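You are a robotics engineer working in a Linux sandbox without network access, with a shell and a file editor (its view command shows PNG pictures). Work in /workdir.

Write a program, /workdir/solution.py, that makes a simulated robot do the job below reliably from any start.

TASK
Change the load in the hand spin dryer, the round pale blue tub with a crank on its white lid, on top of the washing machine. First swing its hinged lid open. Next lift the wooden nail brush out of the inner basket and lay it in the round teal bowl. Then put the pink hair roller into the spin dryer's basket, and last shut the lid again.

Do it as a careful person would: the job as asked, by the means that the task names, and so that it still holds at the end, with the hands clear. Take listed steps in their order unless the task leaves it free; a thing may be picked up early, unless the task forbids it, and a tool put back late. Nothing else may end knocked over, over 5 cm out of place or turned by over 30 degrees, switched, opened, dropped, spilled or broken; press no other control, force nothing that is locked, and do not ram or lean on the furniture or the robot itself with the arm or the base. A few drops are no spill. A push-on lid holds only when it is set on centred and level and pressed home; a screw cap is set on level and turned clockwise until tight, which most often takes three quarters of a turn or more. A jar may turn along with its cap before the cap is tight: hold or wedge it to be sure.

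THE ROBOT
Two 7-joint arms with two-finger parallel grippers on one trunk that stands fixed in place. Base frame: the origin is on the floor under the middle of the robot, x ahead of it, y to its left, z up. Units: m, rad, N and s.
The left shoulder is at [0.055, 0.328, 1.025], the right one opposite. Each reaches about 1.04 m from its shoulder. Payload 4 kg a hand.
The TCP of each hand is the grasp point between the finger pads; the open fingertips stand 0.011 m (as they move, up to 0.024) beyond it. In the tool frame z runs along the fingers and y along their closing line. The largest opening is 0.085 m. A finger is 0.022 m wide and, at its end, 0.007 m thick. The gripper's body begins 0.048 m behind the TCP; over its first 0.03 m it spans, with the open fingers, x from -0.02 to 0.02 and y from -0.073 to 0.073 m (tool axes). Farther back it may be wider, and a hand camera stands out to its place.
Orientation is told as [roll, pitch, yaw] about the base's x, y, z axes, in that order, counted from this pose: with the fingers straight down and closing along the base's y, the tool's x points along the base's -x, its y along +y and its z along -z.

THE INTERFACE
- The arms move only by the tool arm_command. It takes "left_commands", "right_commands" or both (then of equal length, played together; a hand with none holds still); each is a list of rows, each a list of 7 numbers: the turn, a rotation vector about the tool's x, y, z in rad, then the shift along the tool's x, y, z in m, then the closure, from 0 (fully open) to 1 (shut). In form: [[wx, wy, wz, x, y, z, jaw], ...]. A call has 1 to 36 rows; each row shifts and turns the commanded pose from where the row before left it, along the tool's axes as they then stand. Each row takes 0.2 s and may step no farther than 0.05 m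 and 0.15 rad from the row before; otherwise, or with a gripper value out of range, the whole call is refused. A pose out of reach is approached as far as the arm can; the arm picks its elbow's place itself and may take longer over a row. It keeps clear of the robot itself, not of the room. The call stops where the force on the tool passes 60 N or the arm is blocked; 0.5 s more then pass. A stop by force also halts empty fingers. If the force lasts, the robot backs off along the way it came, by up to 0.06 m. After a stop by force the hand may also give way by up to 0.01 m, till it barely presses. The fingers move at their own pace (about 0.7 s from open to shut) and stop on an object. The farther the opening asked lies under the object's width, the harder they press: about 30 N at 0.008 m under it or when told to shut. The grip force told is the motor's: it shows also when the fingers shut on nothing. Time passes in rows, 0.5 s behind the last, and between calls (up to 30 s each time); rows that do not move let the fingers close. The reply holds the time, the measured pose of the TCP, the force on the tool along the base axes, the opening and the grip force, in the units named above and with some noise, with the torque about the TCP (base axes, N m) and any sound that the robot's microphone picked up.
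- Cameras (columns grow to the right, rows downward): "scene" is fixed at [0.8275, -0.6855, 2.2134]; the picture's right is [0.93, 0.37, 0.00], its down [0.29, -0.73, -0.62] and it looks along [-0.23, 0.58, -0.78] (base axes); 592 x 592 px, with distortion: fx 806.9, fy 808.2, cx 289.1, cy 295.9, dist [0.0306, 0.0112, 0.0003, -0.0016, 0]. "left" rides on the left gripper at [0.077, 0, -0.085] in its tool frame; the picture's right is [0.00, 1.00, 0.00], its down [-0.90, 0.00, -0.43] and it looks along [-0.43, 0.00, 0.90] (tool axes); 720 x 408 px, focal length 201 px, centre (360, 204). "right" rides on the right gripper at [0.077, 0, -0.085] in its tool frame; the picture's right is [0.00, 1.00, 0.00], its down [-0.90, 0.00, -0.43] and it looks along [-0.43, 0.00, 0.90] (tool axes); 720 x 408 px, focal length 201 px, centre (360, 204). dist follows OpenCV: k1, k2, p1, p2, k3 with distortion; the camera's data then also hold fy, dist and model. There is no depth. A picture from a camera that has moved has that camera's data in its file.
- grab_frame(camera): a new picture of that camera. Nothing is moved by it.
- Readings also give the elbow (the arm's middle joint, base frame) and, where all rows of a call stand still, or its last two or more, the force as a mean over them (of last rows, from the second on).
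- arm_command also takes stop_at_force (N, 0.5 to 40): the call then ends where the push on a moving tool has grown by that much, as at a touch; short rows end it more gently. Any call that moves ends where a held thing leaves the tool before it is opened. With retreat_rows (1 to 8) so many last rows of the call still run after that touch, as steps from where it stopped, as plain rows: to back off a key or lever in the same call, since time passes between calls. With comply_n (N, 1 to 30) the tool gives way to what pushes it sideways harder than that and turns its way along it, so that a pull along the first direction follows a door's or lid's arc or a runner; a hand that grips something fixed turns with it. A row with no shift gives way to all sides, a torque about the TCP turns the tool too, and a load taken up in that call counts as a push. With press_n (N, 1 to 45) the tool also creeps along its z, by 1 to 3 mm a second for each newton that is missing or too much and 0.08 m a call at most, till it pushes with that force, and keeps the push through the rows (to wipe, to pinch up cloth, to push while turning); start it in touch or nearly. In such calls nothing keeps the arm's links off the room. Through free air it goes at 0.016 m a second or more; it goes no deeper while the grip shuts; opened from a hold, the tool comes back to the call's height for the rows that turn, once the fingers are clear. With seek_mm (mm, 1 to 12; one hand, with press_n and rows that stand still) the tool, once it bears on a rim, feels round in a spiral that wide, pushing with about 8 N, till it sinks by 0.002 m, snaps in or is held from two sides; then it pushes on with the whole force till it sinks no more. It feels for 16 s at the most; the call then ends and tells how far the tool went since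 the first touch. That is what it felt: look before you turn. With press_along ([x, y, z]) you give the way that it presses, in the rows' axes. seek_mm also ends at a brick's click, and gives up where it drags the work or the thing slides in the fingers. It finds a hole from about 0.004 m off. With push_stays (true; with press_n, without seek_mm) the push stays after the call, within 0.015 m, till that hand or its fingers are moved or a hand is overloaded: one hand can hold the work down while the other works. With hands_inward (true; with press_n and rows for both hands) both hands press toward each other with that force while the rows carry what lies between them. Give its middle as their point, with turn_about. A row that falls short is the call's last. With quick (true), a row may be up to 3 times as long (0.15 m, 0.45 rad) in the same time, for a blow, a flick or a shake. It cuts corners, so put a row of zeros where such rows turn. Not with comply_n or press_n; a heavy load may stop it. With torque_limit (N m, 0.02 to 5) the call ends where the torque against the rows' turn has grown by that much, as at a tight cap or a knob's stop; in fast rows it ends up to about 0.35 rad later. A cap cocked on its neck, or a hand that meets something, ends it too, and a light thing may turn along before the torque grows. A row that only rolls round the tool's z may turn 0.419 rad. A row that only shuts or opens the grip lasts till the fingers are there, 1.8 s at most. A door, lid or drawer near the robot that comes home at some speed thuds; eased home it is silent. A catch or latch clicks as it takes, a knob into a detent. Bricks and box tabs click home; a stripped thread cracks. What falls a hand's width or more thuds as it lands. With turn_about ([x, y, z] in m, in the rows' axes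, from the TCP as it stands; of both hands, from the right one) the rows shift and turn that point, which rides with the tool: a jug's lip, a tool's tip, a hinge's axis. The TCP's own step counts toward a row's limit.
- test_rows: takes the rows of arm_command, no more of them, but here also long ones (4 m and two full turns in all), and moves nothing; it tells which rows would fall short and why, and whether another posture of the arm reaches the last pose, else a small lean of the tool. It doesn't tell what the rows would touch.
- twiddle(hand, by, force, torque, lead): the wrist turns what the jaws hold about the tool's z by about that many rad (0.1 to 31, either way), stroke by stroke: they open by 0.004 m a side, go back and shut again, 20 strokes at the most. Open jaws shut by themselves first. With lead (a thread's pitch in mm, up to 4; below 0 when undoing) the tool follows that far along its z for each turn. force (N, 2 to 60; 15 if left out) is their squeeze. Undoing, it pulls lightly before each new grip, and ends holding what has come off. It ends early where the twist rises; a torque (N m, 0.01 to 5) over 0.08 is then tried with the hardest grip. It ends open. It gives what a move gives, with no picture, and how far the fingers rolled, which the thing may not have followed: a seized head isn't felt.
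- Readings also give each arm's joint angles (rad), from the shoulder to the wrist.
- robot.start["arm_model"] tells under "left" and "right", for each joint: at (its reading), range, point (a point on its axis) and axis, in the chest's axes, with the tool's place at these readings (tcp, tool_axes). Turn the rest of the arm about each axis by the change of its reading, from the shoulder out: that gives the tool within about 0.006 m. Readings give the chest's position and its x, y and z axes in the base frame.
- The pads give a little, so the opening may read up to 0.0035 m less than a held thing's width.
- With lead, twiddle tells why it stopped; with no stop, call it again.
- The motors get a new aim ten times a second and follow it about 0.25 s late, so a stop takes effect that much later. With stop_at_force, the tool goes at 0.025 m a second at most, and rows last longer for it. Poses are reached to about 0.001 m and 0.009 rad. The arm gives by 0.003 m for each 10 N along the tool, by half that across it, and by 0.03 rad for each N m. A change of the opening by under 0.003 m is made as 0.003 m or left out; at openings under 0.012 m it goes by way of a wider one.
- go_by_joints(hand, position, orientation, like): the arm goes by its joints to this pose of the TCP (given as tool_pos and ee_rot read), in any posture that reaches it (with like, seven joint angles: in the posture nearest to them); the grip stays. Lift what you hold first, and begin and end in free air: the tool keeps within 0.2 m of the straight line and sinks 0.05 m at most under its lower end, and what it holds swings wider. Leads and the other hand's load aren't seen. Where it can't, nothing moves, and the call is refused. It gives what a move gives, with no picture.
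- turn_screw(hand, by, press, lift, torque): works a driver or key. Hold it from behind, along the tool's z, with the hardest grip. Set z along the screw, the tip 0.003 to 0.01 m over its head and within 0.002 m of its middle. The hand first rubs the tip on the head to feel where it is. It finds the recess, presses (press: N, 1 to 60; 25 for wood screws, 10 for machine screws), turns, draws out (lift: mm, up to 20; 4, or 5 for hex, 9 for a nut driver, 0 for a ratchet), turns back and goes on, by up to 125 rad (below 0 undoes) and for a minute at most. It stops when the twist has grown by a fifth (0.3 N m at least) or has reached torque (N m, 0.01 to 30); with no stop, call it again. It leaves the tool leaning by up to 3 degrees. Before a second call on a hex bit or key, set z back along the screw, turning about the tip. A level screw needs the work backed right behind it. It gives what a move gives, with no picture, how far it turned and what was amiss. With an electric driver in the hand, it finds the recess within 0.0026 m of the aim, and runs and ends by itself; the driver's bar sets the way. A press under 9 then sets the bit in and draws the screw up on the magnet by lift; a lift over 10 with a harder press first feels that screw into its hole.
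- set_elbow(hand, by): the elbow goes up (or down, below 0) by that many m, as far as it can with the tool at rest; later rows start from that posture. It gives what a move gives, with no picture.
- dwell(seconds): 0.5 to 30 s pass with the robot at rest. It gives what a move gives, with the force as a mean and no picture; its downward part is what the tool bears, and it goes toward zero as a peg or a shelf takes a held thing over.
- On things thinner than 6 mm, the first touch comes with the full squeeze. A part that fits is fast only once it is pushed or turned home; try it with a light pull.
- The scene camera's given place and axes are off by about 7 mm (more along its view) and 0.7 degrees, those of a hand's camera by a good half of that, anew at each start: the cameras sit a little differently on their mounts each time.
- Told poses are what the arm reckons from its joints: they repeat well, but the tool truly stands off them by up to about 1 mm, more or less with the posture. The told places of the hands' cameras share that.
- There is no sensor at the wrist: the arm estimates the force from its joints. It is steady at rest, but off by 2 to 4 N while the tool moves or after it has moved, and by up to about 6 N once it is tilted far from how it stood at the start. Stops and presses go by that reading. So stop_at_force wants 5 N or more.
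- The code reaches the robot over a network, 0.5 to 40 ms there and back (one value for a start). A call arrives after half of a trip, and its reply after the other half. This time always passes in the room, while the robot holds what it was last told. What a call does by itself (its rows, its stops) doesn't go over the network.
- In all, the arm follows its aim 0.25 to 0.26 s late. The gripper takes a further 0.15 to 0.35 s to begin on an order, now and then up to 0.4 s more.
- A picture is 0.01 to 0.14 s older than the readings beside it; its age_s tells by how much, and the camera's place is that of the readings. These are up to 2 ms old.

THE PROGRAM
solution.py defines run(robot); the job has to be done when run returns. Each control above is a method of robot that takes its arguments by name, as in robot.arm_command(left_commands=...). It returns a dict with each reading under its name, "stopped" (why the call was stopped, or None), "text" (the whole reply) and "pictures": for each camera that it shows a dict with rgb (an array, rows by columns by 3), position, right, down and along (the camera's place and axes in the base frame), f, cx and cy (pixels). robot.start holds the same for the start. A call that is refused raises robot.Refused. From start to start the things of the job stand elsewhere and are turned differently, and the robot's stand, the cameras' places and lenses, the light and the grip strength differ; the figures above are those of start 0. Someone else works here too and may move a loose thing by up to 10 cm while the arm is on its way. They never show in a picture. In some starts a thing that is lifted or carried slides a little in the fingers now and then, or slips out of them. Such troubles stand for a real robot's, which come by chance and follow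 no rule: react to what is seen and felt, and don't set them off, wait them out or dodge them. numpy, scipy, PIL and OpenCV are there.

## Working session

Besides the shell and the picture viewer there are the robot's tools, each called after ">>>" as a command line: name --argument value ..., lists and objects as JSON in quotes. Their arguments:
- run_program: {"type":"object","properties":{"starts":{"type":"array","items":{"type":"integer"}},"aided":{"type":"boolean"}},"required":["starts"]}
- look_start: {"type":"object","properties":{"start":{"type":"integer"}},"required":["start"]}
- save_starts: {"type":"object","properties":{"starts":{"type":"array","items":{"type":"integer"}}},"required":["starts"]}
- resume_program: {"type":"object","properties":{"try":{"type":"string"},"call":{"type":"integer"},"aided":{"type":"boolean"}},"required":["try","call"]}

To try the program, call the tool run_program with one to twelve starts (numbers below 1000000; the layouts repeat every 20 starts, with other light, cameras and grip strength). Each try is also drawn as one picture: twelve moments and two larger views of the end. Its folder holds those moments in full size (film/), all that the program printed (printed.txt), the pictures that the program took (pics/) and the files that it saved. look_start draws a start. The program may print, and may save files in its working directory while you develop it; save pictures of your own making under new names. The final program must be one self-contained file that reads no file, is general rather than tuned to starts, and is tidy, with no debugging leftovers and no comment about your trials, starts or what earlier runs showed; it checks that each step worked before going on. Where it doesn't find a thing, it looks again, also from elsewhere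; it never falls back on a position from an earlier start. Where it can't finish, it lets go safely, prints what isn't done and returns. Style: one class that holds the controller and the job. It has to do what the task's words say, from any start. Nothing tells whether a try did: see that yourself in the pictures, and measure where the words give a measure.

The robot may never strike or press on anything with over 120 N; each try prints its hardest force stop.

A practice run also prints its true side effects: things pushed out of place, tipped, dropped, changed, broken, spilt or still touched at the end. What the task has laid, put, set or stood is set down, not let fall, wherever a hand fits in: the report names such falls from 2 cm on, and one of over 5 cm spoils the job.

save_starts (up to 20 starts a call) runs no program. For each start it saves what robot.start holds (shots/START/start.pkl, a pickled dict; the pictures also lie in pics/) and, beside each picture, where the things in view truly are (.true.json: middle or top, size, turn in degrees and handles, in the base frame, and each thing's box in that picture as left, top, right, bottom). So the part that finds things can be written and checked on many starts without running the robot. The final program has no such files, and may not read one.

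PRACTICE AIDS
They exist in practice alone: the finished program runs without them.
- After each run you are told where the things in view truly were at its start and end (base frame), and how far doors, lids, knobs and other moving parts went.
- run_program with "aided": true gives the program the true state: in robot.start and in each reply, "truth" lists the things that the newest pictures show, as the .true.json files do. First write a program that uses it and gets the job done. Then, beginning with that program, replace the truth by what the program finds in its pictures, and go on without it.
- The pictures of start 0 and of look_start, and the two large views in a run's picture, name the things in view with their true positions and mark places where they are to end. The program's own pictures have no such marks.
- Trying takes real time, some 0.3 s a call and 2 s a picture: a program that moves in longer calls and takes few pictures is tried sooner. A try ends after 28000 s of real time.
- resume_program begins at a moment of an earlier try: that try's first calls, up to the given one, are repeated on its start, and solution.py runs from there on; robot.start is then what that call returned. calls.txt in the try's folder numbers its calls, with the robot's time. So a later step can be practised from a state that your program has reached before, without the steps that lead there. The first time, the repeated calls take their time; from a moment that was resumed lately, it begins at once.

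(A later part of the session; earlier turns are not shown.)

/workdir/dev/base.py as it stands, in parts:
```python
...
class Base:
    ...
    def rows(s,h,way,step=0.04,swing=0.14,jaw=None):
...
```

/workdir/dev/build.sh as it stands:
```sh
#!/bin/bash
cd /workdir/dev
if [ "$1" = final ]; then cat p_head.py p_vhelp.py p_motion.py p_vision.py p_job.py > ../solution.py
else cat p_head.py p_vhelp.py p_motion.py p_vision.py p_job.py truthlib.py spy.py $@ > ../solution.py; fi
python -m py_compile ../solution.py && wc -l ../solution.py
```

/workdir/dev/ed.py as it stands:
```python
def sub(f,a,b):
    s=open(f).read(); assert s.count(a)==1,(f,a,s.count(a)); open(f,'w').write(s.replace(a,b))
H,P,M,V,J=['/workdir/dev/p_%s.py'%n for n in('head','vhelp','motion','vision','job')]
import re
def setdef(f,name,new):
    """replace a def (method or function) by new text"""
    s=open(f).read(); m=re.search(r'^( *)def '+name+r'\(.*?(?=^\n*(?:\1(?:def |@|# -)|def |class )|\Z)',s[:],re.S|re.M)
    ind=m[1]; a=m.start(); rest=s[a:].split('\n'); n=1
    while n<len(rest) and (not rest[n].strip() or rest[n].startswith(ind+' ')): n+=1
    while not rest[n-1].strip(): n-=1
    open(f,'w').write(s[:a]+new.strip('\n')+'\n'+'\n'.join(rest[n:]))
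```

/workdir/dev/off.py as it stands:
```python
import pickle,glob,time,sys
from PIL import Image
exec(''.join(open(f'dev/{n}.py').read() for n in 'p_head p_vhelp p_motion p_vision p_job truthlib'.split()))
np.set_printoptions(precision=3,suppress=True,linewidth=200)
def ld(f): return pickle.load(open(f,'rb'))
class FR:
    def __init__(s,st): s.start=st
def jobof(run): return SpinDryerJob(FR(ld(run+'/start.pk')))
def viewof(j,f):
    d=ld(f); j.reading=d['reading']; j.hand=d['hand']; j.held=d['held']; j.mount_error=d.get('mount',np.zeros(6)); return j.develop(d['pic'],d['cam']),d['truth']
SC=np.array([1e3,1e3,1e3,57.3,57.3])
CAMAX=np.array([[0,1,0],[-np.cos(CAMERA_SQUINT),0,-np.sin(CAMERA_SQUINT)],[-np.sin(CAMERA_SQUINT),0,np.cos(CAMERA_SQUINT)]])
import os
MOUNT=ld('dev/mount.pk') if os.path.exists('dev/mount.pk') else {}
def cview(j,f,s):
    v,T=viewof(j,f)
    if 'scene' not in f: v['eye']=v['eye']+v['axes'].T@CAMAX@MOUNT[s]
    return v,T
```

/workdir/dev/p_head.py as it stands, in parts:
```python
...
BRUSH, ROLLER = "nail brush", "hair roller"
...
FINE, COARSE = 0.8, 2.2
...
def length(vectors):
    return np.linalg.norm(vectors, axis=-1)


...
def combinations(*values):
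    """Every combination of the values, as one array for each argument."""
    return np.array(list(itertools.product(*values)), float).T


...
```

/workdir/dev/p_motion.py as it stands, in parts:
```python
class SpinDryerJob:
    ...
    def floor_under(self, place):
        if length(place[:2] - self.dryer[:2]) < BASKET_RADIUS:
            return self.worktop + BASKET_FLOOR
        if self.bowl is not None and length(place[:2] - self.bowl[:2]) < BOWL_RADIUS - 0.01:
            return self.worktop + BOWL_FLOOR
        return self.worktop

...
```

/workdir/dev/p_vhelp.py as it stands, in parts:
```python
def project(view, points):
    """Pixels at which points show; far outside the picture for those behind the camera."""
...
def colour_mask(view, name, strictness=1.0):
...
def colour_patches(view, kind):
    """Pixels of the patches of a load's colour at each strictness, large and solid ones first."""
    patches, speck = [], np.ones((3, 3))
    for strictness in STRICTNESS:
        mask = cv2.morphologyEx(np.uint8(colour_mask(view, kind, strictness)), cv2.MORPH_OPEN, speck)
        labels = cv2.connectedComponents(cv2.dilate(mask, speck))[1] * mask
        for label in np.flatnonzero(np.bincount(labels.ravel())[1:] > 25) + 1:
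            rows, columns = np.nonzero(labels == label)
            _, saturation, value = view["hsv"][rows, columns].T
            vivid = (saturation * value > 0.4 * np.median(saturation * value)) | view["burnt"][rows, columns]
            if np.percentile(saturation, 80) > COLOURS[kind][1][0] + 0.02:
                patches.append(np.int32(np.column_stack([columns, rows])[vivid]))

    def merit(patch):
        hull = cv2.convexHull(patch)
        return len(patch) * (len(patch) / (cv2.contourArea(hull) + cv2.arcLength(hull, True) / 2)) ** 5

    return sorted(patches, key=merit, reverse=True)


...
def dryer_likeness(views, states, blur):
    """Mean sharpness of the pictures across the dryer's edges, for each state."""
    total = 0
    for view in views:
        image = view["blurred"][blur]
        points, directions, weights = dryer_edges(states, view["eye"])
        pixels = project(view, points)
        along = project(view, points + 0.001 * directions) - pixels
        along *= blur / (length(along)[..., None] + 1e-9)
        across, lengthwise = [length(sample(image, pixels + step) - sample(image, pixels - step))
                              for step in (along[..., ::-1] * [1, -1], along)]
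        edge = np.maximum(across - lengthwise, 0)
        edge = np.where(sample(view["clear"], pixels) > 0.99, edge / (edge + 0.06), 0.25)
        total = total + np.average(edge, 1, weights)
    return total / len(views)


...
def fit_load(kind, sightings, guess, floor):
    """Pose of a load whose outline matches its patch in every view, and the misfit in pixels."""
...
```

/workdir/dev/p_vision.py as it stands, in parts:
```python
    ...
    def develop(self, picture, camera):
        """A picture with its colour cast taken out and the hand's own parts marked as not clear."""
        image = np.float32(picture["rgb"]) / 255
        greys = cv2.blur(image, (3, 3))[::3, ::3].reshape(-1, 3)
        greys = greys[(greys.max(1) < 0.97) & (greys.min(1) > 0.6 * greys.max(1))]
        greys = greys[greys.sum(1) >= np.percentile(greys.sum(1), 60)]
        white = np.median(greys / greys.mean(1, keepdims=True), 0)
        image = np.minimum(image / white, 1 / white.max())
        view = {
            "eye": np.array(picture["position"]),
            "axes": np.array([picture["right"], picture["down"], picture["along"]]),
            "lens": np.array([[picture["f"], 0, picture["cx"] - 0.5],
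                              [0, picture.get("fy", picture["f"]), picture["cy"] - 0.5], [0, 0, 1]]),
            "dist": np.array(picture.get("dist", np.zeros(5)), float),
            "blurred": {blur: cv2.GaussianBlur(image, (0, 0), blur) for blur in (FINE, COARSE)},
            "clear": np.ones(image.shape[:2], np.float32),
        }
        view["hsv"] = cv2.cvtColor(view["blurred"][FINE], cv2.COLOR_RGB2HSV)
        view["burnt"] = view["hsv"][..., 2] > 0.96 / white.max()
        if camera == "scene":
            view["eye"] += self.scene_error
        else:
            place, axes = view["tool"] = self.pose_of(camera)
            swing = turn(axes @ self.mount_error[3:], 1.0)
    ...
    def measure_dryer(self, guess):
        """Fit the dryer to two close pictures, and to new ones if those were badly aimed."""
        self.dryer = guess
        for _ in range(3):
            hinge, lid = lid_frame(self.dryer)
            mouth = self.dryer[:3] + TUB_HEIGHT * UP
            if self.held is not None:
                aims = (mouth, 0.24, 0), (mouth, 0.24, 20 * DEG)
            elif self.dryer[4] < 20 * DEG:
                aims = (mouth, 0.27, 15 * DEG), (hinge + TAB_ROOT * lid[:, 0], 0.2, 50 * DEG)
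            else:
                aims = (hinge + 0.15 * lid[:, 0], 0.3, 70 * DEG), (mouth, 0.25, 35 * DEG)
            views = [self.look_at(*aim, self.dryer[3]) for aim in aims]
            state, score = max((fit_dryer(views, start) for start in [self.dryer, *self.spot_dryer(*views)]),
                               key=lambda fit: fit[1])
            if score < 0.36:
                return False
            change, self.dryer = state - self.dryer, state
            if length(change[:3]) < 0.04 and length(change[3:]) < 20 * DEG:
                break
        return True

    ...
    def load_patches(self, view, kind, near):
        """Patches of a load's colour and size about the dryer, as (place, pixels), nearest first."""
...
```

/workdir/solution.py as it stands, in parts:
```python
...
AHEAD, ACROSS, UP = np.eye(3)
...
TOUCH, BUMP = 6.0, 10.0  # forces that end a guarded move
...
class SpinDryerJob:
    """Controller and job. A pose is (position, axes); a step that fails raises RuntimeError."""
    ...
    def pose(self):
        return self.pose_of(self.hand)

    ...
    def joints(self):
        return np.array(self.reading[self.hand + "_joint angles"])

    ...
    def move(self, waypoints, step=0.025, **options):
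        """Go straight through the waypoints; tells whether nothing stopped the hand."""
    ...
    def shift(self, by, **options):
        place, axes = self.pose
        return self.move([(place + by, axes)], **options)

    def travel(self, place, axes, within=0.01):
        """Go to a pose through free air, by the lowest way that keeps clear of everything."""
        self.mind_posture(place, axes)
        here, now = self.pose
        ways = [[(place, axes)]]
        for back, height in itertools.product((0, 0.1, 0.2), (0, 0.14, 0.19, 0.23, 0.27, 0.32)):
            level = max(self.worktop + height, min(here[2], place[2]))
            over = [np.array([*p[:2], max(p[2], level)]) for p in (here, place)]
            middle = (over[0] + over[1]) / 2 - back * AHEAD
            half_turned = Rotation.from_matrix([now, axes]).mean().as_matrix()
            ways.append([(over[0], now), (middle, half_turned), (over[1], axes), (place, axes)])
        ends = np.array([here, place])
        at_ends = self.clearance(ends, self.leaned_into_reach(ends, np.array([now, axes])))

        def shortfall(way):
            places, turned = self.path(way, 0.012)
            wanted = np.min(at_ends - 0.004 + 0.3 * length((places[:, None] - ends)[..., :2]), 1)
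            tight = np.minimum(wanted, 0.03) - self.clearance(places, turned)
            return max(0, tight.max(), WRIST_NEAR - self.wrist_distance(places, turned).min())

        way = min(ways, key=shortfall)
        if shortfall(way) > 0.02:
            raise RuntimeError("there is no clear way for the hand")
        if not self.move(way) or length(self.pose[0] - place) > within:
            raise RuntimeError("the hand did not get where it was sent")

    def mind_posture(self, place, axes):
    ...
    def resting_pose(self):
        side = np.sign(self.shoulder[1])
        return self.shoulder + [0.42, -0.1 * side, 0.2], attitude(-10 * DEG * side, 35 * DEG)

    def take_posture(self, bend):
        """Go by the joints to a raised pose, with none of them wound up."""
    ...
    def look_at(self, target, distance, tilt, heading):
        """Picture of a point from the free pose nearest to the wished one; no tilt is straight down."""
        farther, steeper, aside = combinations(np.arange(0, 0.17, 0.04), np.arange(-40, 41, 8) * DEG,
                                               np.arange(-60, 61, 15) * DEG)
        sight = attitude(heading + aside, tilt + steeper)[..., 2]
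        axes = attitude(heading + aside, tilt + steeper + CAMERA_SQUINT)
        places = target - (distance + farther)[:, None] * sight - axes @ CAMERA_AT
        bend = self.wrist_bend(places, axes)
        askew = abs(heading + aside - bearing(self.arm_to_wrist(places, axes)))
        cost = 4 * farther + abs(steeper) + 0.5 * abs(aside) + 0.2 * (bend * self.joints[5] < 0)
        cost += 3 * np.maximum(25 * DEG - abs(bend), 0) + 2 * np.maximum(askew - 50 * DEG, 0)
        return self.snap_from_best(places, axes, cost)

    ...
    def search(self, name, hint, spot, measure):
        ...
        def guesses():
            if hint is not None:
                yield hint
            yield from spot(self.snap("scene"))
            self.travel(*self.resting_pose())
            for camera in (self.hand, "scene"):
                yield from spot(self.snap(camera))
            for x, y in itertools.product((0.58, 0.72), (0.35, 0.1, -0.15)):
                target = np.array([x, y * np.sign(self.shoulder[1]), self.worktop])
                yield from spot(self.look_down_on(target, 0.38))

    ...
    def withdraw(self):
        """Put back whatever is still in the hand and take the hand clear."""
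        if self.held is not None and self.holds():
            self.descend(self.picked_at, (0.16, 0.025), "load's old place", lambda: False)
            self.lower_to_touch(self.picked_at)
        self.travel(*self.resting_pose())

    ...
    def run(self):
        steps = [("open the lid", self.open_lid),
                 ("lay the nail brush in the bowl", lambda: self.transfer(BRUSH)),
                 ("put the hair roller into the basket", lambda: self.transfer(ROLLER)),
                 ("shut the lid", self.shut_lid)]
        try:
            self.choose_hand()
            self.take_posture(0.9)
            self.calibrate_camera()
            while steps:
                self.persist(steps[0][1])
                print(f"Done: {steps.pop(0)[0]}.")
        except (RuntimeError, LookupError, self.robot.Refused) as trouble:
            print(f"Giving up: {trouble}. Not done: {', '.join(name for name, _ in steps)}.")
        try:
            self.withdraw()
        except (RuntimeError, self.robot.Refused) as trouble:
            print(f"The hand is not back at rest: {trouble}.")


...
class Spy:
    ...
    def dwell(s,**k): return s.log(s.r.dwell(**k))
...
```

```bash
cd /workdir; python - <<'E'
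exec(open('dev/ed.py').read())
sub(V,'''        image = np.minimum(image / white, 1 / white.max())
''','''        # Stretched highlights bring out white edges against a white ground.
        stretched = image + 0.5 * image ** 8
        image = np.minimum(image / white, 1 / white.max())
''')
sub(V,'''            "clear": np.ones(''','''            "stretched": {blur: cv2.GaussianBlur(stretched, (0, 0), blur) for blur in (FINE, COARSE)},
            "clear": np.ones(''')
sub(P,'''        image = view["blurred"][blur]
        points, directions''','''        image = view["stretched"][blur]
        points, directions''')
sub(V,'if score < 0.36:','if score < 0.39:')
E
cat dev/t16.py; cat > dev/t25.py <<'E'
exec(open('/workdir/dev/off.py').read())
run='runs/022_start107'; j=jobof(run); rows=[]
for n in (72,74,76):
    f=glob.glob(f'{run}/s{n:03d}_*')[0]; v,T=viewof(j,f); d=ld(f); j.dryer=d['dryer']
    c=project(v,np.array([0.555,-0.105,0.881])).astype(int); top=project(v,np.array([0.555+0.011,-0.105,0.913])).astype(int)
    print(d['pic']['rgb'][top[1],top[0]], v['hsv'][top[1],top[0]])
    cr=lambda im: cv2.resize(np.uint8(im[c[1]-35:c[1]+35,c[0]-35:c[0]+35]),None,fx=4,fy=4,interpolation=0)
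    m=np.zeros(v['clear'].shape+(3,)); 
    seen=j.load_patches(v,ROLLER,np.array([0.555,-0.105,0.881]))
    if seen: p=seen[0][1]; m[p[:,1],p[:,0]]=255
    rows.append(np.hstack([cr(d['pic']['rgb']),cr(v['blurred'][FINE]*255),cr(colour_mask(v,ROLLER)[...,None]*np.ones(3)*255),cr(m)]))
Image.fromarray(np.vstack(rows)).save('dev/m.png')
E
python dev/t25.py
```

```text
exec(open('dev/off.py').read())
from multiprocessing import Pool
KIND=ROLLER if sys.argv[2]=='R' else BRUSH; GAINS=[float(x) for x in sys.argv[3].split(',')]
def one(run):
    j=jobof(run); res=[]; fs=sorted(glob.glob(run+'/s*t_find_load.pkl')+glob.glob(run+'/s*t_.pkl')); seen=set()
    for a,b in zip(fs,fs[1:]):
        na,nb=[int(f.split('/s')[-1][:3]) for f in (a,b)]
        if nb-na>3: continue
        ds=ld(a),ld(b); kind=KIND
        if kind not in ds[1]['truth']: continue
        t=ds[1]['truth'][kind]; c=np.array(t['centre'])
        if tuple(c) in seen or not all(abs((c-d['pic']['position'])@d['pic']['right'])<0.1 and length(c-d['pic']['position'])<0.33 for d in ds): continue
        seen.add(tuple(c)); row=[]
        for gain in GAINS:
            S=[]
            for d in ds:
                j.reading=d['reading']; j.hand=d['hand']; j.held=None; j.mount_error=d['mount']; j.dryer=d['dryer']; j.bowl=d['bowl']
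                v=j.develop({**d['pic'],'rgb':np.uint8(np.clip(d['pic']['rgb']*gain,0,255))},d['cam']); s=j.load_patches(v,kind,c)
                if s and length(s[0][0]-c)<0.15: S.append((v,s[0][1])); g=s[0][0]
            if len(S)<2: row.append('--'); continue
            (m,ax),mis=fit_load(kind,S,g,j.floor_under(g)); m,ax=j.at_rest(kind,m,ax)
            row.append('%.0f,%.0f,%.0f/%.1f'%(length((m-c)[:2])*1e3,(m-c)[2]*1e3,np.arccos(ax[2,2].clip(-1,1))/DEG,mis))
        res.append(f"t{t.get('tilt',0)} "+' '.join(row))
    return run[5:]+' '+' | '.join(res)
if __name__=='__main__':
    with Pool(2) as P: print('\n'.join(P.map(one,sorted(glob.glob('runs/'+sys.argv[1])))))
[255 245 251] [179.99    0.001   0.93 ]
[254 250 253] [180.274   0.004   0.933]
[253 240 245] [179.999   0.008   0.933]
```

View /workdir/dev/m.png

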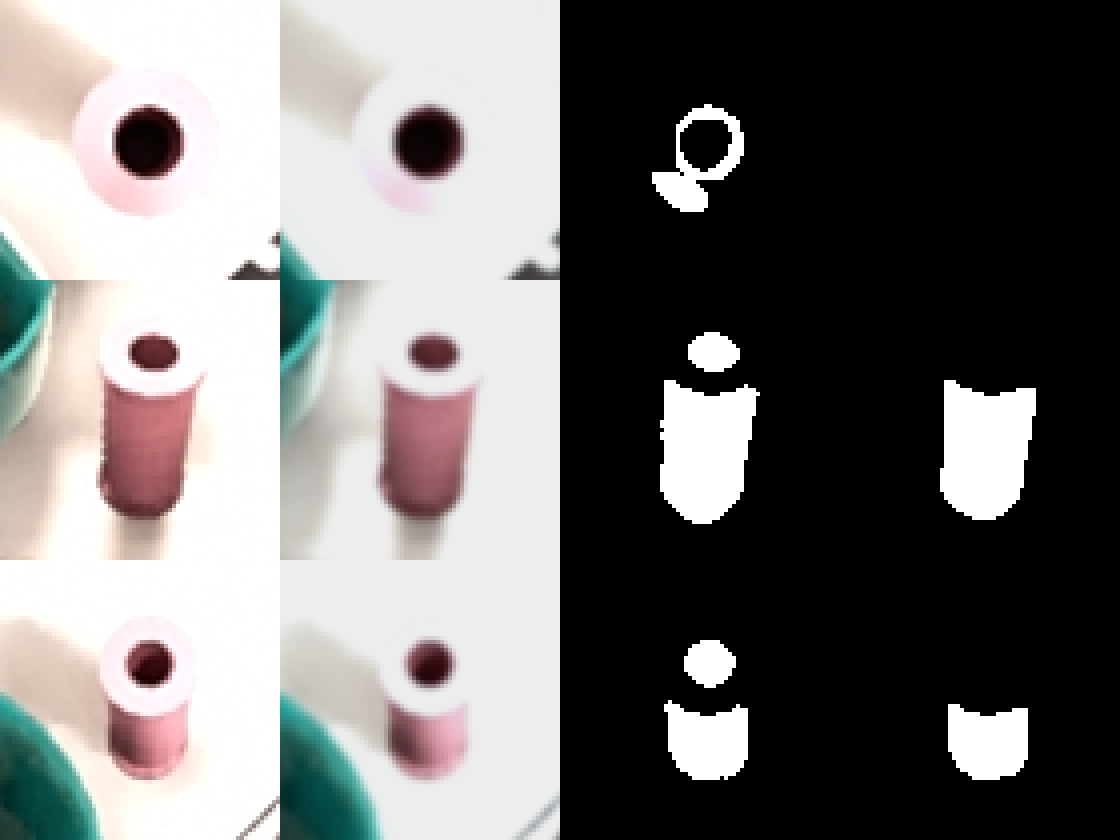

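```bash
cd /workdir; cat > dev/t26.py <<'E'
import sys,re,numpy as np
for f in sys.argv[1:]:
    rows=[(l.split()[0],c.split()[-3:]) for l in open(f) for c in l.split('|') if len(c.split())>=4]
    for g in range(3):
        v=[(n,r[g]) for n,r in rows]; ok=[(n,[float(x) for x in re.split('[,/]',s)]) for n,s in v if s!='--']
        acc=[(n,x) for n,x in ok if x[3]<1.6]; e=np.array([x[0] for n,x in acc])
        print(f,g,'n',len(v),'missed',len(v)-len(ok),'misfit',len(ok)-len(acc),'mean',e.mean().round(2),'>5mm',[(n[:3]+'_'+n[9:],x[0]) for n,x in acc if x[0]>5])
E
time python dev/t16.py '0[12][125678]_*' R 1,1.15,1.3 > dev/o1.txt 2>&1; cp dev/p_vhelp.py dev/p_vhelp.old; python - <<'E'
exec(open('dev/ed.py').read())
sub(P,'''        labels = cv2.connectedComponents(cv2.dilate(mask, speck))[1] * mask
''','''        across_glare = cv2.dilate(mask, speck, iterations=5) * view["burnt"]
        labels = cv2.connectedComponents(cv2.dilate(mask | across_glare, speck))[1] * mask
''')
E
time python dev/t16.py '0[12][125678]_*' R 1,1.15,1.3 > dev/o2.txt 2>&1; python dev/t26.py dev/o1.txt dev/o2.txt; grep start107 dev/o1.txt dev/o2.txt
```

```text
dev/o1.txt 0 n 53 missed 5 misfit 3 mean 1.29 >5mm []
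dev/o1.txt 1 n 53 missed 6 misfit 5 mean 1.21 >5mm []
dev/o1.txt 2 n 53 missed 11 misfit 3 mean 1.08 >5mm []
dev/o2.txt 0 n 53 missed 4 misfit 2 mean 1.3 >5mm []
dev/o2.txt 1 n 53 missed 6 misfit 3 mean 1.2 >5mm []
dev/o2.txt 2 n 53 missed 11 misfit 2 mean 1.08 >5mm []
dev/o1.txt:022_start107 t0 -- -- --
dev/o2.txt:022_start107 t0 -- -- --
real	0m24.098s
user	0m44.271s
sys	0m1.169s

real	0m23.137s
user	0m44.366s
sys	0m0.774s
```

```bash
cd /workdir; cat > dev/t27.py <<'E'
exec(open('/workdir/dev/off.py').read())
run='runs/022_start107'; j=jobof(run); c=np.array([0.555,-0.105,0.881])
for gain in (1,1.1,1.25):
  S={}
  for n in (72,74,76):
    d=ld(glob.glob(f'{run}/s{n:03d}_*')[0]); j.reading=d['reading']; j.hand=d['hand']; j.held=None; j.mount_error=d['mount']; j.dryer=d['dryer']; j.bowl=d['bowl']
    v=j.develop({**d['pic'],'rgb':np.uint8(np.clip(d['pic']['rgb']*float(gain),0,255))},d['cam']); s=j.load_patches(v,ROLLER,c)
    if s and length(s[0][0]-c)<0.15: S[n]=(v,s[0][1]); g=s[0][0]
  for a,b in itertools.combinations(S,2):
    (m,ax),mis=fit_load(ROLLER,[S[a],S[b]],g,j.floor_under(g)); print(gain,a,b,(m-c)*1e3,ax[:,0],round(mis,2))
E
python dev/t27.py; python dev/t16.py '0[12][125678]_*' B 1,1.15,1.3 > dev/o4.txt 2>&1; cp dev/p_vhelp.py dev/p_vhelp.new; cp dev/p_vhelp.old dev/p_vhelp.py;  python dev/t16.py '0[12][125678]_*' B 1,1.15,1.3 > dev/o3.txt 2>&1; cp dev/p_vhelp.new dev/p_vhelp.py; python dev/t26.py dev/o3.txt dev/o4.txt; grep -e '--' dev/o2.txt
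```

```text
1 74 76 [-4.816 -0.184 -0.786] [-0.139  0.02   0.99 ] 0.82
1.1 74 76 [-4.654 -0.027 -1.176] [-0.14   0.026  0.99 ] 0.8
1.25 74 76 [-3.636  0.08  -2.863] [-0.146  0.02   0.989] 0.85
dev/o3.txt 0 n 53 missed 0 misfit 0 mean 1.4 >5mm []
dev/o3.txt 1 n 53 missed 0 misfit 1 mean 1.33 >5mm []
dev/o3.txt 2 n 53 missed 1 misfit 0 mean 1.35 >5mm []
dev/o4.txt 0 n 53 missed 0 misfit 0 mean 1.4 >5mm []
dev/o4.txt 1 n 53 missed 0 misfit 0 mean 1.38 >5mm []
dev/o4.txt 2 n 53 missed 1 misfit 0 mean 1.35 >5mm []
015_start40 t0 -- -- --
015_start43 t0 -- -- -- | t0 2,-1,90/0.8 2,-1,90/0.8 2,-1,90/1.0
015_start47 t0 2,-0,90/0.4 1,-0,90/1.3 --
016_start22 t0 1,-2,90/0.9 -- --
016_start47 t0 2,0,90/0.8 -- --
017_start41 t0 2,2,90/0.6 0,2,90/1.1 --
017_start46 t0 -- -- --
017_start48 t0 4,1,90/0.5 4,1,90/0.6 --
021_start82 t0 3,1,90/0.5 3,1,90/0.6 --
022_start102 t0 1,2,90/0.5 1,2,90/1.0 --
022_start107 t0 -- -- --
```

```bash
cd /workdir; dev/build.sh; sed -E 's/ D\[.*//' runs/022_start100/log.txt | awk '/calibrate_camera \[/,/Done: open/' | grep -v drift | cut -c1-190;  sed -E 's/ D\[.*//' runs/021_start80/log.txt | awk '/calibrate_camera \[/,/Done: open/' | grep -v drift | cut -c1-190 | head -14
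```

```text
1341 ../solution.py
  = calibrate_camera [  2.17   1.09 -10.22   0.56  -0.44  -0.32]
#8 18.2 open_lid/find_dryer/look_at/travel n7 p[0.67  0.339 1.166] lean41 F[-1. -1.  2.] w0.0851 g0.0 |q[ 0.   0.2  0.   1.4 -0.   0.8  0. ] e[0.16 0.34 1.43]|
#10 22.9 open_lid/find_dryer/look_at/travel/mind_posture/travel n20 p[ 0.636 -0.076  1.437] lean90 F[ 1. -1. -0.] w0.0851 g0.1 |q[ 0.6  0.2 -0.   1.4  0.3  0.  -0.3] e[0.13 0.29 1.44]|
#11 25.0 open_lid/find_dryer/look_at/travel/mind_posture/take_posture  p[ 0.603 -0.055  1.586] lean119 F[-0. -1.  0.] w0.0851 g0.0 |q[ 0.6  0.2 -0.   1.4 -0.  -0.5  0. ] e[0.13 0.29 1.44]|
#12 31.0 open_lid/find_dryer/look_at/travel n27 p[0.54  0.361 1.068] lean68 F[ 1. -1.  1.] w0.0851 g0.0 |q[ 0.1  0.1  0.7  2.4  1.1 -0.9 -0.6] e[0.11 0.33 1.44]|
  ~ fit_dryer open_lid/find_dryer (array([0.7438, 0.3408, 0.8385, 0.0523, 0.009 ]), np.float64(0.65))
  ~ fit_dryer open_lid/find_dryer (array([0.7438, 0.3408, 0.8385, 0.0523, 0.009 ]), np.float64(0.65))
  = find_dryer ('err', array([-0.3,  0.1, -4.5,  0.1,  0.5]))
#14 34.6 open_lid/set_jaws n1 p[0.54  0.361 1.069] lean68 F[ 2. -0.  2.] w0.0 g25.7 |q[ 0.1  0.1  0.7  2.4  1.1 -0.9 -0.6] e[0.11 0.33 1.44]|
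#15 41.0 open_lid/travel n19 p[0.558 0.301 0.997] lean75 F[0. 0. 3.] w0.0 g26.1 |q[-1.9 -0.8 -2.1  2.3 -1.  -0.6 -0.1] e[0.13 0.04 1.32]|
#17 44.2 open_lid n11 p[0.594 0.322 0.998] lean75 F[-0.  0.  2.] w0.0 g26.1 |q[-2.  -0.8 -2.2  2.3 -0.9 -0.6 -0.2] e[0.17 0.05 1.32]|
#18 51.3 open_lid n33 p[0.791 0.343 1.242] lean104 F[ 1. -1.  3.] w0.0 g26.1 |q[-2.6 -0.7 -2.3  1.8  0.  -1.  -0.5] e[0.28 0.19 1.35]|
#19 54.7 open_lid n7 p[0.858 0.346 1.25 ] lean105 F[ 0. -0.  2.] w0.0 g24.1 |q[-2.7 -0.8 -2.3  1.6  0.  -0.9 -0.6] e[0.32 0.19 1.32]|
#20 56.4 open_lid n6 p[0.723 0.339 1.214] lean105 F[-1.  0.  4.] w0.0 g26.2 |q[-2.6 -0.6 -2.3  2.1  0.  -1.2 -0.5] e[0.26 0.18 1.36]|
#21 58.1 open_lid/find_dryer/look_at/set_jaws n1 p[0.724 0.34  1.213] lean105 F[-1.  0.  3.] w0.0851 g0.0 |q[-2.6 -0.6 -2.3  2.1  0.  -1.2 -0.5] e[0.26 0.18 1.36]|
#22 59.6 open_lid/find_dryer/look_at/travel/mind_posture/travel/mind_posture raise_elbow p[0.724 0.339 1.213] lean105 F[ 0. -0.  2.] w0.0851 g0.0 |q[-2.8 -0.5 -2.7  2.1  0.  -1.2 -0.2] e[0.2
#23 65.0 open_lid/find_dryer/look_at/travel/mind_posture/travel n20 p[ 0.633 -0.077  1.438] lean90 F[ 0. -2.  2.] w0.0851 g0.0 |q[-2.5 -0.2 -3.1  1.4  1.3 -0.1 -1.3] e[0.11 0.27 1.44]|
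#24 73.6 open_lid/find_dryer/look_at/travel/mind_posture/take_posture  p[ 0.603 -0.055  1.586] lean119 F[-1. -2.  2.] w0.0851 g0.1 |q[ 0.6  0.2 -0.   1.4 -0.  -0.5  0. ] e[0.13 0.29 1.44]|
#25 78.8 open_lid/find_dryer/look_at/travel n23 p[0.684 0.338 1.198] lean96 F[2. 0. 2.] w0.0851 g0.1 |q[ 0.2  0.3  0.3  2.2 -0.  -1.  -0.1] e[0.19 0.3  1.42]|
#27 80.6 open_lid/find_dryer/look_at/travel n5 p[0.628 0.334 1.089] lean69 F[1. 0. 3.] w0.0851 g0.1 |q[ 0.3  0.2  0.3  2.3 -0.1 -0.5  0. ] e[0.13 0.32 1.44]|
  ~ fit_dryer open_lid/find_dryer (array([0.7471, 0.3377, 0.8405, 0.0655, 1.6467]), np.float64(0.57))
  ~ fit_dryer open_lid/find_dryer (array([ 0.9749,  0.3438,  0.8579,  0.0432, -0.0146]), np.float64(0.21))
  = find_dryer ('err', array([ 2. , -4.1, -2.5,  0.9, -0.5]))
Done: open the lid.
  = calibrate_camera [-2.07  1.15 -0.28 -0.28 -0.07 -0.22]
#8 18.6 open_lid/find_dryer/look_at/travel n7 p[0.683 0.341 1.166] lean41 F[-0.  0. -2.] w0.0853 g0.1 |q[ 0.1  0.3  0.2  1.4 -0.2  0.8  0.1] e[0.17 0.32 1.43]|
#10 23.6 open_lid/find_dryer/look_at/travel/mind_posture/travel n21 p[ 0.636 -0.077  1.437] lean90 F[-1.  2. -1.] w0.0853 g0.0 |q[ 0.6  0.2  0.   1.4  0.1  0.  -0.1] e[0.13 0.29 1.44]|
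#11 25.8 open_lid/find_dryer/look_at/travel/mind_posture/take_posture  p[ 0.602 -0.056  1.586] lean118 F[-2.  1. -1.] w0.0853 g0.2 |q[ 0.6  0.2  0.   1.4 -0.  -0.5  0. ] e[0.13 0.29 1.44]|
#12 32.0 open_lid/find_dryer/look_at/travel n28 p[0.56  0.385 1.056] lean76 F[-2.  2. -1.] w0.0853 g0.1 |q[-0.3  0.4  0.6  2.3  1.4 -1.4 -0.5] e[0.24 0.39 1.4 ]|
  ~ fit_dryer open_lid/find_dryer (array([ 0.7442,  0.3419,  0.8391,  0.0512, -0.0008]), np.float64(0.66))
  ~ fit_dryer open_lid/find_dryer (array([0.7444, 0.3413, 0.8391, 0.048 , 0.0002]), np.float64(0.66))
  = find_dryer ('err', array([ 0. ,  1.2, -0.9,  0. , -0. ]))
#14 35.1 open_lid/set_jaws n1 p[0.56  0.385 1.057] lean76 F[-2.  1. -0.] w0.0 g17.8 |q[-0.3  0.4  0.6  2.3  1.4 -1.4 -0.5] e[0.24 0.39 1.4 ]|
#15 41.8 open_lid/travel n24 p[0.559 0.302 0.997] lean75 F[-2.  1. -1.] w0.0 g17.4 |q[ 0.3  0.6 -0.4  2.3 -1.2 -1.4  0.3] e[0.28 0.26 1.37]|
#17 44.9 open_lid n11 p[0.594 0.324 0.998] lean75 F[-1.  0. -1.] w0.0 g18.0 |q[ 0.2  0.6 -0.4  2.3 -1.1 -1.3  0.4] e[0.29 0.28 1.37]|
#18 52.0 open_lid n33 p[0.787 0.345 1.244] lean104 F[-3.  1. -2.] w0.0 g11.7 |q[-0.2  0.5 -0.2  1.8 -0.1 -1.   0.2] e[0.27 0.37 1.39]|
#19 55.3 open_lid n7 p[0.854 0.347 1.249] lean105 F[-3. -1. -0.] w0.0 g12.5 |q[-0.2  0.6 -0.2  1.6 -0.1 -0.9  0.2] e[0.31 0.37 1.36]|
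#20 57.2 open_lid n6 p[0.72  0.34  1.213] lean105 F[-2.  1. -1.] w0.0 g17.5 |q[-0.2  0.5 -0.3  2.1 -0.1 -1.3  0.2] e[0.26 0.37 1.4 ]|
```

```bash
cd /workdir; python - <<'E'
exec(open('dev/ed.py').read())
sub(M,'0.2 * (bend * self.joints[5] < 0)','0.35 * (bend * self.joints[5] < 0)')
E
dev/build.sh final; cat >> solution.py <<'E'


def run(robot):
    np.set_printoptions(precision=3, suppress=True)
    j = SpinDryerJob.__new__(SpinDryerJob)
    st = dict(robot.start)
    print(list(st))
    j.__dict__.update(robot=robot, reading=st, shoulders={"left": np.array([0.055, 0.328, 1.025])}, hand="left", opening=0.085,
                      dryer=np.array([0.738, 0.292, 0.845, 0.03, 0]), bowl=None, clutter=None, loads={}, held=None)
    j.reading = robot.dwell(seconds=0.5)
    def show(n): print(n, j.pose[0], j.joints, np.array(j.reading["left_elbow"]), j.reading["text"][:260].replace("\n", " "))
    show("start")
    try: j.travel(*j.resting_pose())
    except RuntimeError as e: print(e)
    show("travel")
    j.shift(0.1 * UP); show("up")
    j.take_posture(0.9); show("posture")
E
```

```text
1270 ../solution.py
```

>>> resume_program --try "021_start87" --call 129 --aided true

```text
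start 87: the program ran to its end; ended at 275 s after 5 calls; force stops 0; side effects: none; picture: runs/023_start87/film.png
truly, at the start (base frame, m): hand spin dryer lid middle [0.737, 0.292, 1.023], turned to -0.0 degrees (shut 0.0, open 100.0); mixing bowl middle [0.56, 0.002, 0.875], turned 3.0 degrees; hair roller middle [0.555, -0.105, 0.877], turned 75.0 degrees; spin dryer crank middle [0.703, 0.29, 1.048], turned to 0.0 degrees (shut 0.0, open 360.0); face cloth middle [0.676, -0.397, 0.851], its own corners [[0.626, -0.511, 0.848], [0.63, -0.51, 0.855], [0.621, -0.29, 0.854], [0.616, -0.291, 0.848]], 53% lying open; tumble dryer water tank middle [0.572, -0.354, 0.764], slid to 0.0 (shut 0.0, open 0.2); washing machine soap drawer middle [0.567, 0.274, 0.765], slid to 0.0 (shut 0.0, open 0.2); hand spin dryer middle [0.738, 0.292, 0.93], turned -87.0 degrees; tumble dryer program dial middle [0.499, -0.541, 0.772], turned to -0.0 degrees (shut 0.0, open 315.0); washing machine program dial middle [0.486, 0.089, 0.772], turned to -0.0 degrees (shut 0.0, open 315.0)
truly, at the end (base frame, m): hand spin dryer lid middle [0.735, 0.291, 1.023], turned to -0.0 degrees (shut 0.0, open 100.0); nail brush middle [0.56, 0.002, 0.865], turned -33.0 degrees; mixing bowl middle [0.56, 0.002, 0.875], turned 3.0 degrees; laundry capsule middle [0.673, -0.012, 0.859], turned -87.0 degrees; laundry capsule middle [0.67, 0.048, 0.859], turned -87.0 degrees; laundry capsule tub middle [0.694, 0.019, 0.87], turned -87.0 degrees; spin dryer crank middle [0.701, 0.29, 1.048], turned to 0.0 degrees (shut 0.0, open 360.0); laundry capsule middle [0.719, -0.01, 0.859], turned -87.0 degrees; laundry capsule middle [0.716, 0.05, 0.859], turned -87.0 degrees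; face cloth middle [0.676, -0.397, 0.851], its own corners [[0.626, -0.511, 0.848], [0.63, -0.51, 0.855], [0.621, -0.29, 0.854], [0.616, -0.291, 0.848]], 53% lying open; tumble dryer water tank middle [0.572, -0.354, 0.764], slid to 0.0 (shut 0.0, open 0.2); lid middle [0.949, -0.071, 1.112], turned -87.0 degrees; tumble dryer program dial middle [0.499, -0.541, 0.772], turned to -0.0 degrees (shut 0.0, open 315.0); washing machine program dial middle [0.486, 0.089, 0.772], turned to -0.0 degrees (shut 0.0, open 315.0)
truly, parts that move: hand spin dryer lid turns from 0 (shut) to 100 (open) degrees: -0 at the start, -0 to 94 on the way, -0 at the end; spin dryer crank turns from 0 (shut) to 360 (open) degrees: 0 at the start, 0 to 0 on the way, 0 at the end; tumble dryer water tank slides from 0 (shut) to 200 (open) mm: 0 at the start, 0 to 0 on the way, 0 at the end; washing machine soap drawer slides from 0 (shut) to 200 (open) mm: 0 at the start, 0 to 0 on the way, 0 at the end; tumble dryer program dial turns from 0 (shut) to 315 (open) degrees: -0 at the start, -0 to -0 on the way, -0 at the end; washing machine program dial turns from 0 (shut) to 315 (open) degrees: -0 at the start, -0 to -0 on the way, -0 at the end
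['stopped', 'text', 'clock', 'left_tool_pos', 'left_ee_rot', 'left_ft_force', 'left_torque', 'left_grip_width', 'left_gripper_force', 'left_joint angles', 'left_elbow', 'right_tool_pos', 'right_ee_rot', 'right_ft_force', 'right_torque', 'right_grip_width', 'right_gripper_force', 'right_joint angles', 'right_elbow', 'chest position', 'chest axes', 'taken', 'truth', 'pictures', 'arm_model']
start [0.545 0.24  1.051] [ 1.719  1.033  1.543  2.201  0.862  0.169 -2.046] [ 0.018 -0.032  1.235] clock: 260.6 left_tool_pos: [0.5449, 0.2398, 1.0509] left_ee_rot: [0.01, 1.318, -2.573] left_ft_force: [-1.6, -2.0, -2.1] left_mean force: [-1.62, -1.91, -2.05] left_torque: [0.07, -0.45, 0.09] left_grip_width: 0.0852 left_gripper_force: 0.0 left_joint angles:
the hand did not get where it was sent
travel [0.546 0.24  1.051] [ 1.71   0.993  1.503  2.199  1.049  0.211 -2.224] [ 0.021 -0.024  1.249] clock: 263.4 left_tool_pos: [0.5456, 0.2401, 1.051] left_ee_rot: [0.01, 1.318, -2.571] left_ft_force: [-0.8, -1.3, -2.5] left_torque: [0.05, -0.45, 0.2] left_grip_width: 0.0852 left_gripper_force: 0.2 left_joint angles: [1.71, 0.993, 1.503, 2.199, 1.049, 0.211
up [0.546 0.24  1.151] [ 1.731  1.162  2.004  2.063 -0.778  0.415 -0.232] [ 0.012 -0.056  1.186] clock: 269.1 left_tool_pos: [0.5458, 0.2401, 1.1508] left_ee_rot: [0.012, 1.318, -2.569] left_ft_force: [-1.7, -0.1, -2.2] left_torque: [-0.06, -0.43, -0.09] left_grip_width: 0.0852 left_gripper_force: 0.0 left_joint angles: [1.731, 1.162, 2.004, 2.063, -0.778
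posture [ 0.538 -0.011  1.195] [ 0.639  0.192  0.021  1.379  0.005  0.901 -0.014] [0.128 0.287 1.438] clock: 275.2 left_tool_pos: [0.5376, -0.0105, 1.1951] left_ee_rot: [0.0, 0.671, 2.534] left_ft_force: [0.0, -0.2, -1.6] left_torque: [-0.14, -0.38, 0.27] left_grip_width: 0.0852 left_gripper_force: 0.0 left_joint angles: [0.639, 0.192, 0.021, 1.379, 0.005, 0.9
```

```bash
cd /workdir; python - <<'E'
exec(open('dev/ed.py').read())
sub(M,'''        if not self.move(way) or length(self.pose[0] - place) > within:
            raise RuntimeError("the hand did not get where it was sent")
''','''        if not self.move(way):
            raise RuntimeError("the hand was stopped on its way")
        if length(self.pose[0] - place) > within:
            # An arm that is in its own way comes free by the joints, once the hand is high up.
            if self.shift(max(self.worktop + 0.4 - self.pose[0][2], 0) * UP, stop_at_force=BUMP):
                self.take_posture(0.9)
            raise RuntimeError("the hand did not get where it was sent")
''')
sub(J,'''        self.travel(*self.resting_pose())

    def persist''','''        self.travel(*self.resting_pose())
        return True

    def persist''')
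sub(J,'''            self.withdraw()
''','''            self.persist(self.withdraw)
''')
E
dev/build.sh final; cat >> solution.py <<'E'


def run(robot):
    np.set_printoptions(precision=3, suppress=True)
    j = SpinDryerJob(robot)
    j.shoulders = {"left": np.array([0.055, 0.328, 1.025])}
    j.dryer = np.array([0.738, 0.292, 0.845, 0.03, 0])
    j.persist(j.withdraw)
    print(j.pose[0], j.joints)
E
```

```text
1276 ../solution.py
```

>>> resume_program --try "021_start87" --call 129 --aided true

```text
start 87: the program ran to its end; ended at 286 s after 6 calls; force stops 0; side effects: none; picture: runs/024_start87/film.png
truly, at the start (base frame, m): hand spin dryer lid middle [0.737, 0.292, 1.023], turned to -0.0 degrees (shut 0.0, open 100.0); mixing bowl middle [0.56, 0.002, 0.875], turned 3.0 degrees; hair roller middle [0.555, -0.105, 0.877], turned 75.0 degrees; spin dryer crank middle [0.703, 0.29, 1.048], turned to 0.0 degrees (shut 0.0, open 360.0); face cloth middle [0.676, -0.397, 0.851], its own corners [[0.626, -0.511, 0.848], [0.63, -0.51, 0.855], [0.621, -0.29, 0.854], [0.616, -0.291, 0.848]], 53% lying open; tumble dryer water tank middle [0.572, -0.354, 0.764], slid to 0.0 (shut 0.0, open 0.2); washing machine soap drawer middle [0.567, 0.274, 0.765], slid to 0.0 (shut 0.0, open 0.2); hand spin dryer middle [0.738, 0.292, 0.93], turned -87.0 degrees; tumble dryer program dial middle [0.499, -0.541, 0.772], turned to -0.0 degrees (shut 0.0, open 315.0); washing machine program dial middle [0.486, 0.089, 0.772], turned to -0.0 degrees (shut 0.0, open 315.0)
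truly, at the end (base frame, m): hand spin dryer lid middle [0.735, 0.291, 1.023], turned to -0.0 degrees (shut 0.0, open 100.0); nail brush middle [0.56, 0.002, 0.865], turned -33.0 degrees; mixing bowl middle [0.56, 0.002, 0.875], turned 3.0 degrees; spin dryer crank middle [0.701, 0.29, 1.048], turned to 0.0 degrees (shut 0.0, open 360.0); face cloth middle [0.676, -0.397, 0.851], its own corners [[0.626, -0.511, 0.848], [0.63, -0.51, 0.855], [0.621, -0.29, 0.854], [0.616, -0.291, 0.848]], 53% lying open; tumble dryer water tank middle [0.572, -0.354, 0.764], slid to 0.0 (shut 0.0, open 0.2); hand spin dryer middle [0.735, 0.291, 0.93], turned -88.0 degrees; tumble dryer program dial middle [0.499, -0.541, 0.772], turned to -0.0 degrees (shut 0.0, open 315.0)
truly, parts that move: hand spin dryer lid turns from 0 (shut) to 100 (open) degrees: -0 at the start, -0 to -0 on the way, -0 at the end; spin dryer crank turns from 0 (shut) to 360 (open) degrees: 0 at the start, 0 to 0 on the way, 0 at the end; tumble dryer water tank slides from 0 (shut) to 200 (open) mm: 0 at the start, 0 to 0 on the way, 0 at the end; washing machine soap drawer slides from 0 (shut) to 200 (open) mm: 0 at the start, 0 to 0 on the way, 0 at the end; tumble dryer program dial turns from 0 (shut) to 315 (open) degrees: -0 at the start, -0 to -0 on the way, -0 at the end; washing machine program dial turns from 0 (shut) to 315 (open) degrees: -0 at the start, -0 to -0 on the way, -0 at the end
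Trying again: the hand did not get where it was sent.
[0.474 0.228 1.226] [ 0.452 -0.154  0.129  1.599  0.122  1.093 -0.171]
```

```bash
cd /workdir; dev/build.sh; ls shots | tr '\n' ' '
```

```text
1347 ../solution.py
0 1 2 3 4 5 6 7 8 9 
```

>>> save_starts --starts '[300,301,302,303,304,305,306,307,308,309,320,321,322,323,324,325,326,327,328,329]'

```text
shots/300: start.pkl, pics/000_scene.true.json, pics/000_right.true.json, pics/000_left.true.json
shots/301: start.pkl, pics/000_scene.true.json, pics/000_right.true.json, pics/000_left.true.json
shots/302: start.pkl, pics/000_scene.true.json, pics/000_right.true.json, pics/000_left.true.json
shots/303: start.pkl, pics/000_scene.true.json, pics/000_right.true.json, pics/000_left.true.json
shots/304: start.pkl, pics/000_scene.true.json, pics/000_right.true.json, pics/000_left.true.json
shots/305: start.pkl, pics/000_scene.true.json, pics/000_right.true.json, pics/000_left.true.json
shots/306: start.pkl, pics/000_scene.true.json, pics/000_right.true.json, pics/000_left.true.json
shots/307: start.pkl, pics/000_scene.true.json, pics/000_right.true.json, pics/000_left.true.json
shots/308: start.pkl, pics/000_scene.true.json, pics/000_right.true.json, pics/000_left.true.json
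shots/309: start.pkl, pics/000_scene.true.json, pics/000_right.true.json, pics/000_left.true.json
shots/320: start.pkl, pics/000_scene.true.json, pics/000_right.true.json, pics/000_left.true.json
shots/321: start.pkl, pics/000_scene.true.json, pics/000_right.true.json, pics/000_left.true.json
shots/322: start.pkl, pics/000_scene.true.json, pics/000_right.true.json, pics/000_left.true.json
shots/323: start.pkl, pics/000_scene.true.json, pics/000_right.true.json, pics/000_left.true.json
shots/324: start.pkl, pics/000_scene.true.json, pics/000_right.true.json, pics/000_left.true.json
shots/325: start.pkl, pics/000_scene.true.json, pics/000_right.true.json, pics/000_left.true.json
shots/326: start.pkl, pics/000_scene.true.json, pics/000_right.true.json, pics/000_left.true.json
shots/327: start.pkl, pics/000_scene.true.json, pics/000_right.true.json, pics/000_left.true.json
shots/328: start.pkl, pics/000_scene.true.json, pics/000_right.true.json, pics/000_left.true.json
shots/329: start.pkl, pics/000_scene.true.json, pics/000_right.true.json, pics/000_left.true.json
```

>>> save_starts --starts '[340,341,342,343,344,345,346,347,348,349,360,361,362,363,364,365,366,367,368,369]'

```text
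shots/340: start.pkl, pics/000_scene.true.json, pics/000_right.true.json, pics/000_left.true.json
shots/341: start.pkl, pics/000_scene.true.json, pics/000_right.true.json, pics/000_left.true.json
shots/342: start.pkl, pics/000_scene.true.json, pics/000_right.true.json, pics/000_left.true.json
shots/343: start.pkl, pics/000_scene.true.json, pics/000_right.true.json, pics/000_left.true.json
shots/344: start.pkl, pics/000_scene.true.json, pics/000_right.true.json, pics/000_left.true.json
shots/345: start.pkl, pics/000_scene.true.json, pics/000_right.true.json, pics/000_left.true.json
shots/346: start.pkl, pics/000_scene.true.json, pics/000_right.true.json, pics/000_left.true.json
shots/347: start.pkl, pics/000_scene.true.json, pics/000_right.true.json, pics/000_left.true.json
shots/348: start.pkl, pics/000_scene.true.json, pics/000_right.true.json, pics/000_left.true.json
shots/349: start.pkl, pics/000_scene.true.json, pics/000_right.true.json, pics/000_left.true.json
shots/360: start.pkl, pics/000_scene.true.json, pics/000_right.true.json, pics/000_left.true.json
shots/361: start.pkl, pics/000_scene.true.json, pics/000_right.true.json, pics/000_left.true.json
shots/362: start.pkl, pics/000_scene.true.json, pics/000_right.true.json, pics/000_left.true.json
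shots/363: start.pkl, pics/000_scene.true.json, pics/000_right.true.json, pics/000_left.true.json
shots/364: start.pkl, pics/000_scene.true.json, pics/000_right.true.json, pics/000_left.true.json
shots/365: start.pkl, pics/000_scene.true.json, pics/000_right.true.json, pics/000_left.true.json
shots/366: start.pkl, pics/000_scene.true.json, pics/000_right.true.json, pics/000_left.true.json
shots/367: start.pkl, pics/000_scene.true.json, pics/000_right.true.json, pics/000_left.true.json
shots/368: start.pkl, pics/000_scene.true.json, pics/000_right.true.json, pics/000_left.true.json
shots/369: start.pkl, pics/000_scene.true.json, pics/000_right.true.json, pics/000_left.true.json
```

>>> save_starts --starts '[380,381,382,383,384,385,386,387,388,389,400,401,402,403,404,405,406,407,408,409]'

```text
shots/380: start.pkl, pics/000_scene.true.json, pics/000_right.true.json, pics/000_left.true.json
shots/381: start.pkl, pics/000_scene.true.json, pics/000_right.true.json, pics/000_left.true.json
shots/382: start.pkl, pics/000_scene.true.json, pics/000_right.true.json, pics/000_left.true.json
shots/383: start.pkl, pics/000_scene.true.json, pics/000_right.true.json, pics/000_left.true.json
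shots/384: start.pkl, pics/000_scene.true.json, pics/000_right.true.json, pics/000_left.true.json
shots/385: start.pkl, pics/000_scene.true.json, pics/000_right.true.json, pics/000_left.true.json
shots/386: start.pkl, pics/000_scene.true.json, pics/000_right.true.json, pics/000_left.true.json
shots/387: start.pkl, pics/000_scene.true.json, pics/000_right.true.json, pics/000_left.true.json
shots/388: start.pkl, pics/000_scene.true.json, pics/000_right.true.json, pics/000_left.true.json
shots/389: start.pkl, pics/000_scene.true.json, pics/000_right.true.json, pics/000_left.true.json
shots/400: start.pkl, pics/000_scene.true.json, pics/000_right.true.json, pics/000_left.true.json
shots/401: start.pkl, pics/000_scene.true.json, pics/000_right.true.json, pics/000_left.true.json
shots/402: start.pkl, pics/000_scene.true.json, pics/000_right.true.json, pics/000_left.true.json
shots/403: start.pkl, pics/000_scene.true.json, pics/000_right.true.json, pics/000_left.true.json
shots/404: start.pkl, pics/000_scene.true.json, pics/000_right.true.json, pics/000_left.true.json
shots/405: start.pkl, pics/000_scene.true.json, pics/000_right.true.json, pics/000_left.true.json
shots/406: start.pkl, pics/000_scene.true.json, pics/000_right.true.json, pics/000_left.true.json
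shots/407: start.pkl, pics/000_scene.true.json, pics/000_right.true.json, pics/000_left.true.json
shots/408: start.pkl, pics/000_scene.true.json, pics/000_right.true.json, pics/000_left.true.json
shots/409: start.pkl, pics/000_scene.true.json, pics/000_right.true.json, pics/000_left.true.json
```

>>> save_starts --starts '[420,421,422,423,424,425,426,427,428,429,440,441,442,443,444,445,446,447,448,449]'

```text
shots/420: start.pkl, pics/000_scene.true.json, pics/000_right.true.json, pics/000_left.true.json
shots/421: start.pkl, pics/000_scene.true.json, pics/000_right.true.json, pics/000_left.true.json
shots/422: start.pkl, pics/000_scene.true.json, pics/000_right.true.json, pics/000_left.true.json
shots/423: start.pkl, pics/000_scene.true.json, pics/000_right.true.json, pics/000_left.true.json
shots/424: start.pkl, pics/000_scene.true.json, pics/000_right.true.json, pics/000_left.true.json
shots/425: start.pkl, pics/000_scene.true.json, pics/000_right.true.json, pics/000_left.true.json
shots/426: start.pkl, pics/000_scene.true.json, pics/000_right.true.json, pics/000_left.true.json
shots/427: start.pkl, pics/000_scene.true.json, pics/000_right.true.json, pics/000_left.true.json
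shots/428: start.pkl, pics/000_scene.true.json, pics/000_right.true.json, pics/000_left.true.json
shots/429: start.pkl, pics/000_scene.true.json, pics/000_right.true.json, pics/000_left.true.json
shots/440: start.pkl, pics/000_scene.true.json, pics/000_right.true.json, pics/000_left.true.json
shots/441: start.pkl, pics/000_scene.true.json, pics/000_right.true.json, pics/000_left.true.json
shots/442: start.pkl, pics/000_scene.true.json, pics/000_right.true.json, pics/000_left.true.json
shots/443: start.pkl, pics/000_scene.true.json, pics/000_right.true.json, pics/000_left.true.json
shots/444: start.pkl, pics/000_scene.true.json, pics/000_right.true.json, pics/000_left.true.json
shots/445: start.pkl, pics/000_scene.true.json, pics/000_right.true.json, pics/000_left.true.json
shots/446: start.pkl, pics/000_scene.true.json, pics/000_right.true.json, pics/000_left.true.json
shots/447: start.pkl, pics/000_scene.true.json, pics/000_right.true.json, pics/000_left.true.json
shots/448: start.pkl, pics/000_scene.true.json, pics/000_right.true.json, pics/000_left.true.json
shots/449: start.pkl, pics/000_scene.true.json, pics/000_right.true.json, pics/000_left.true.json
```

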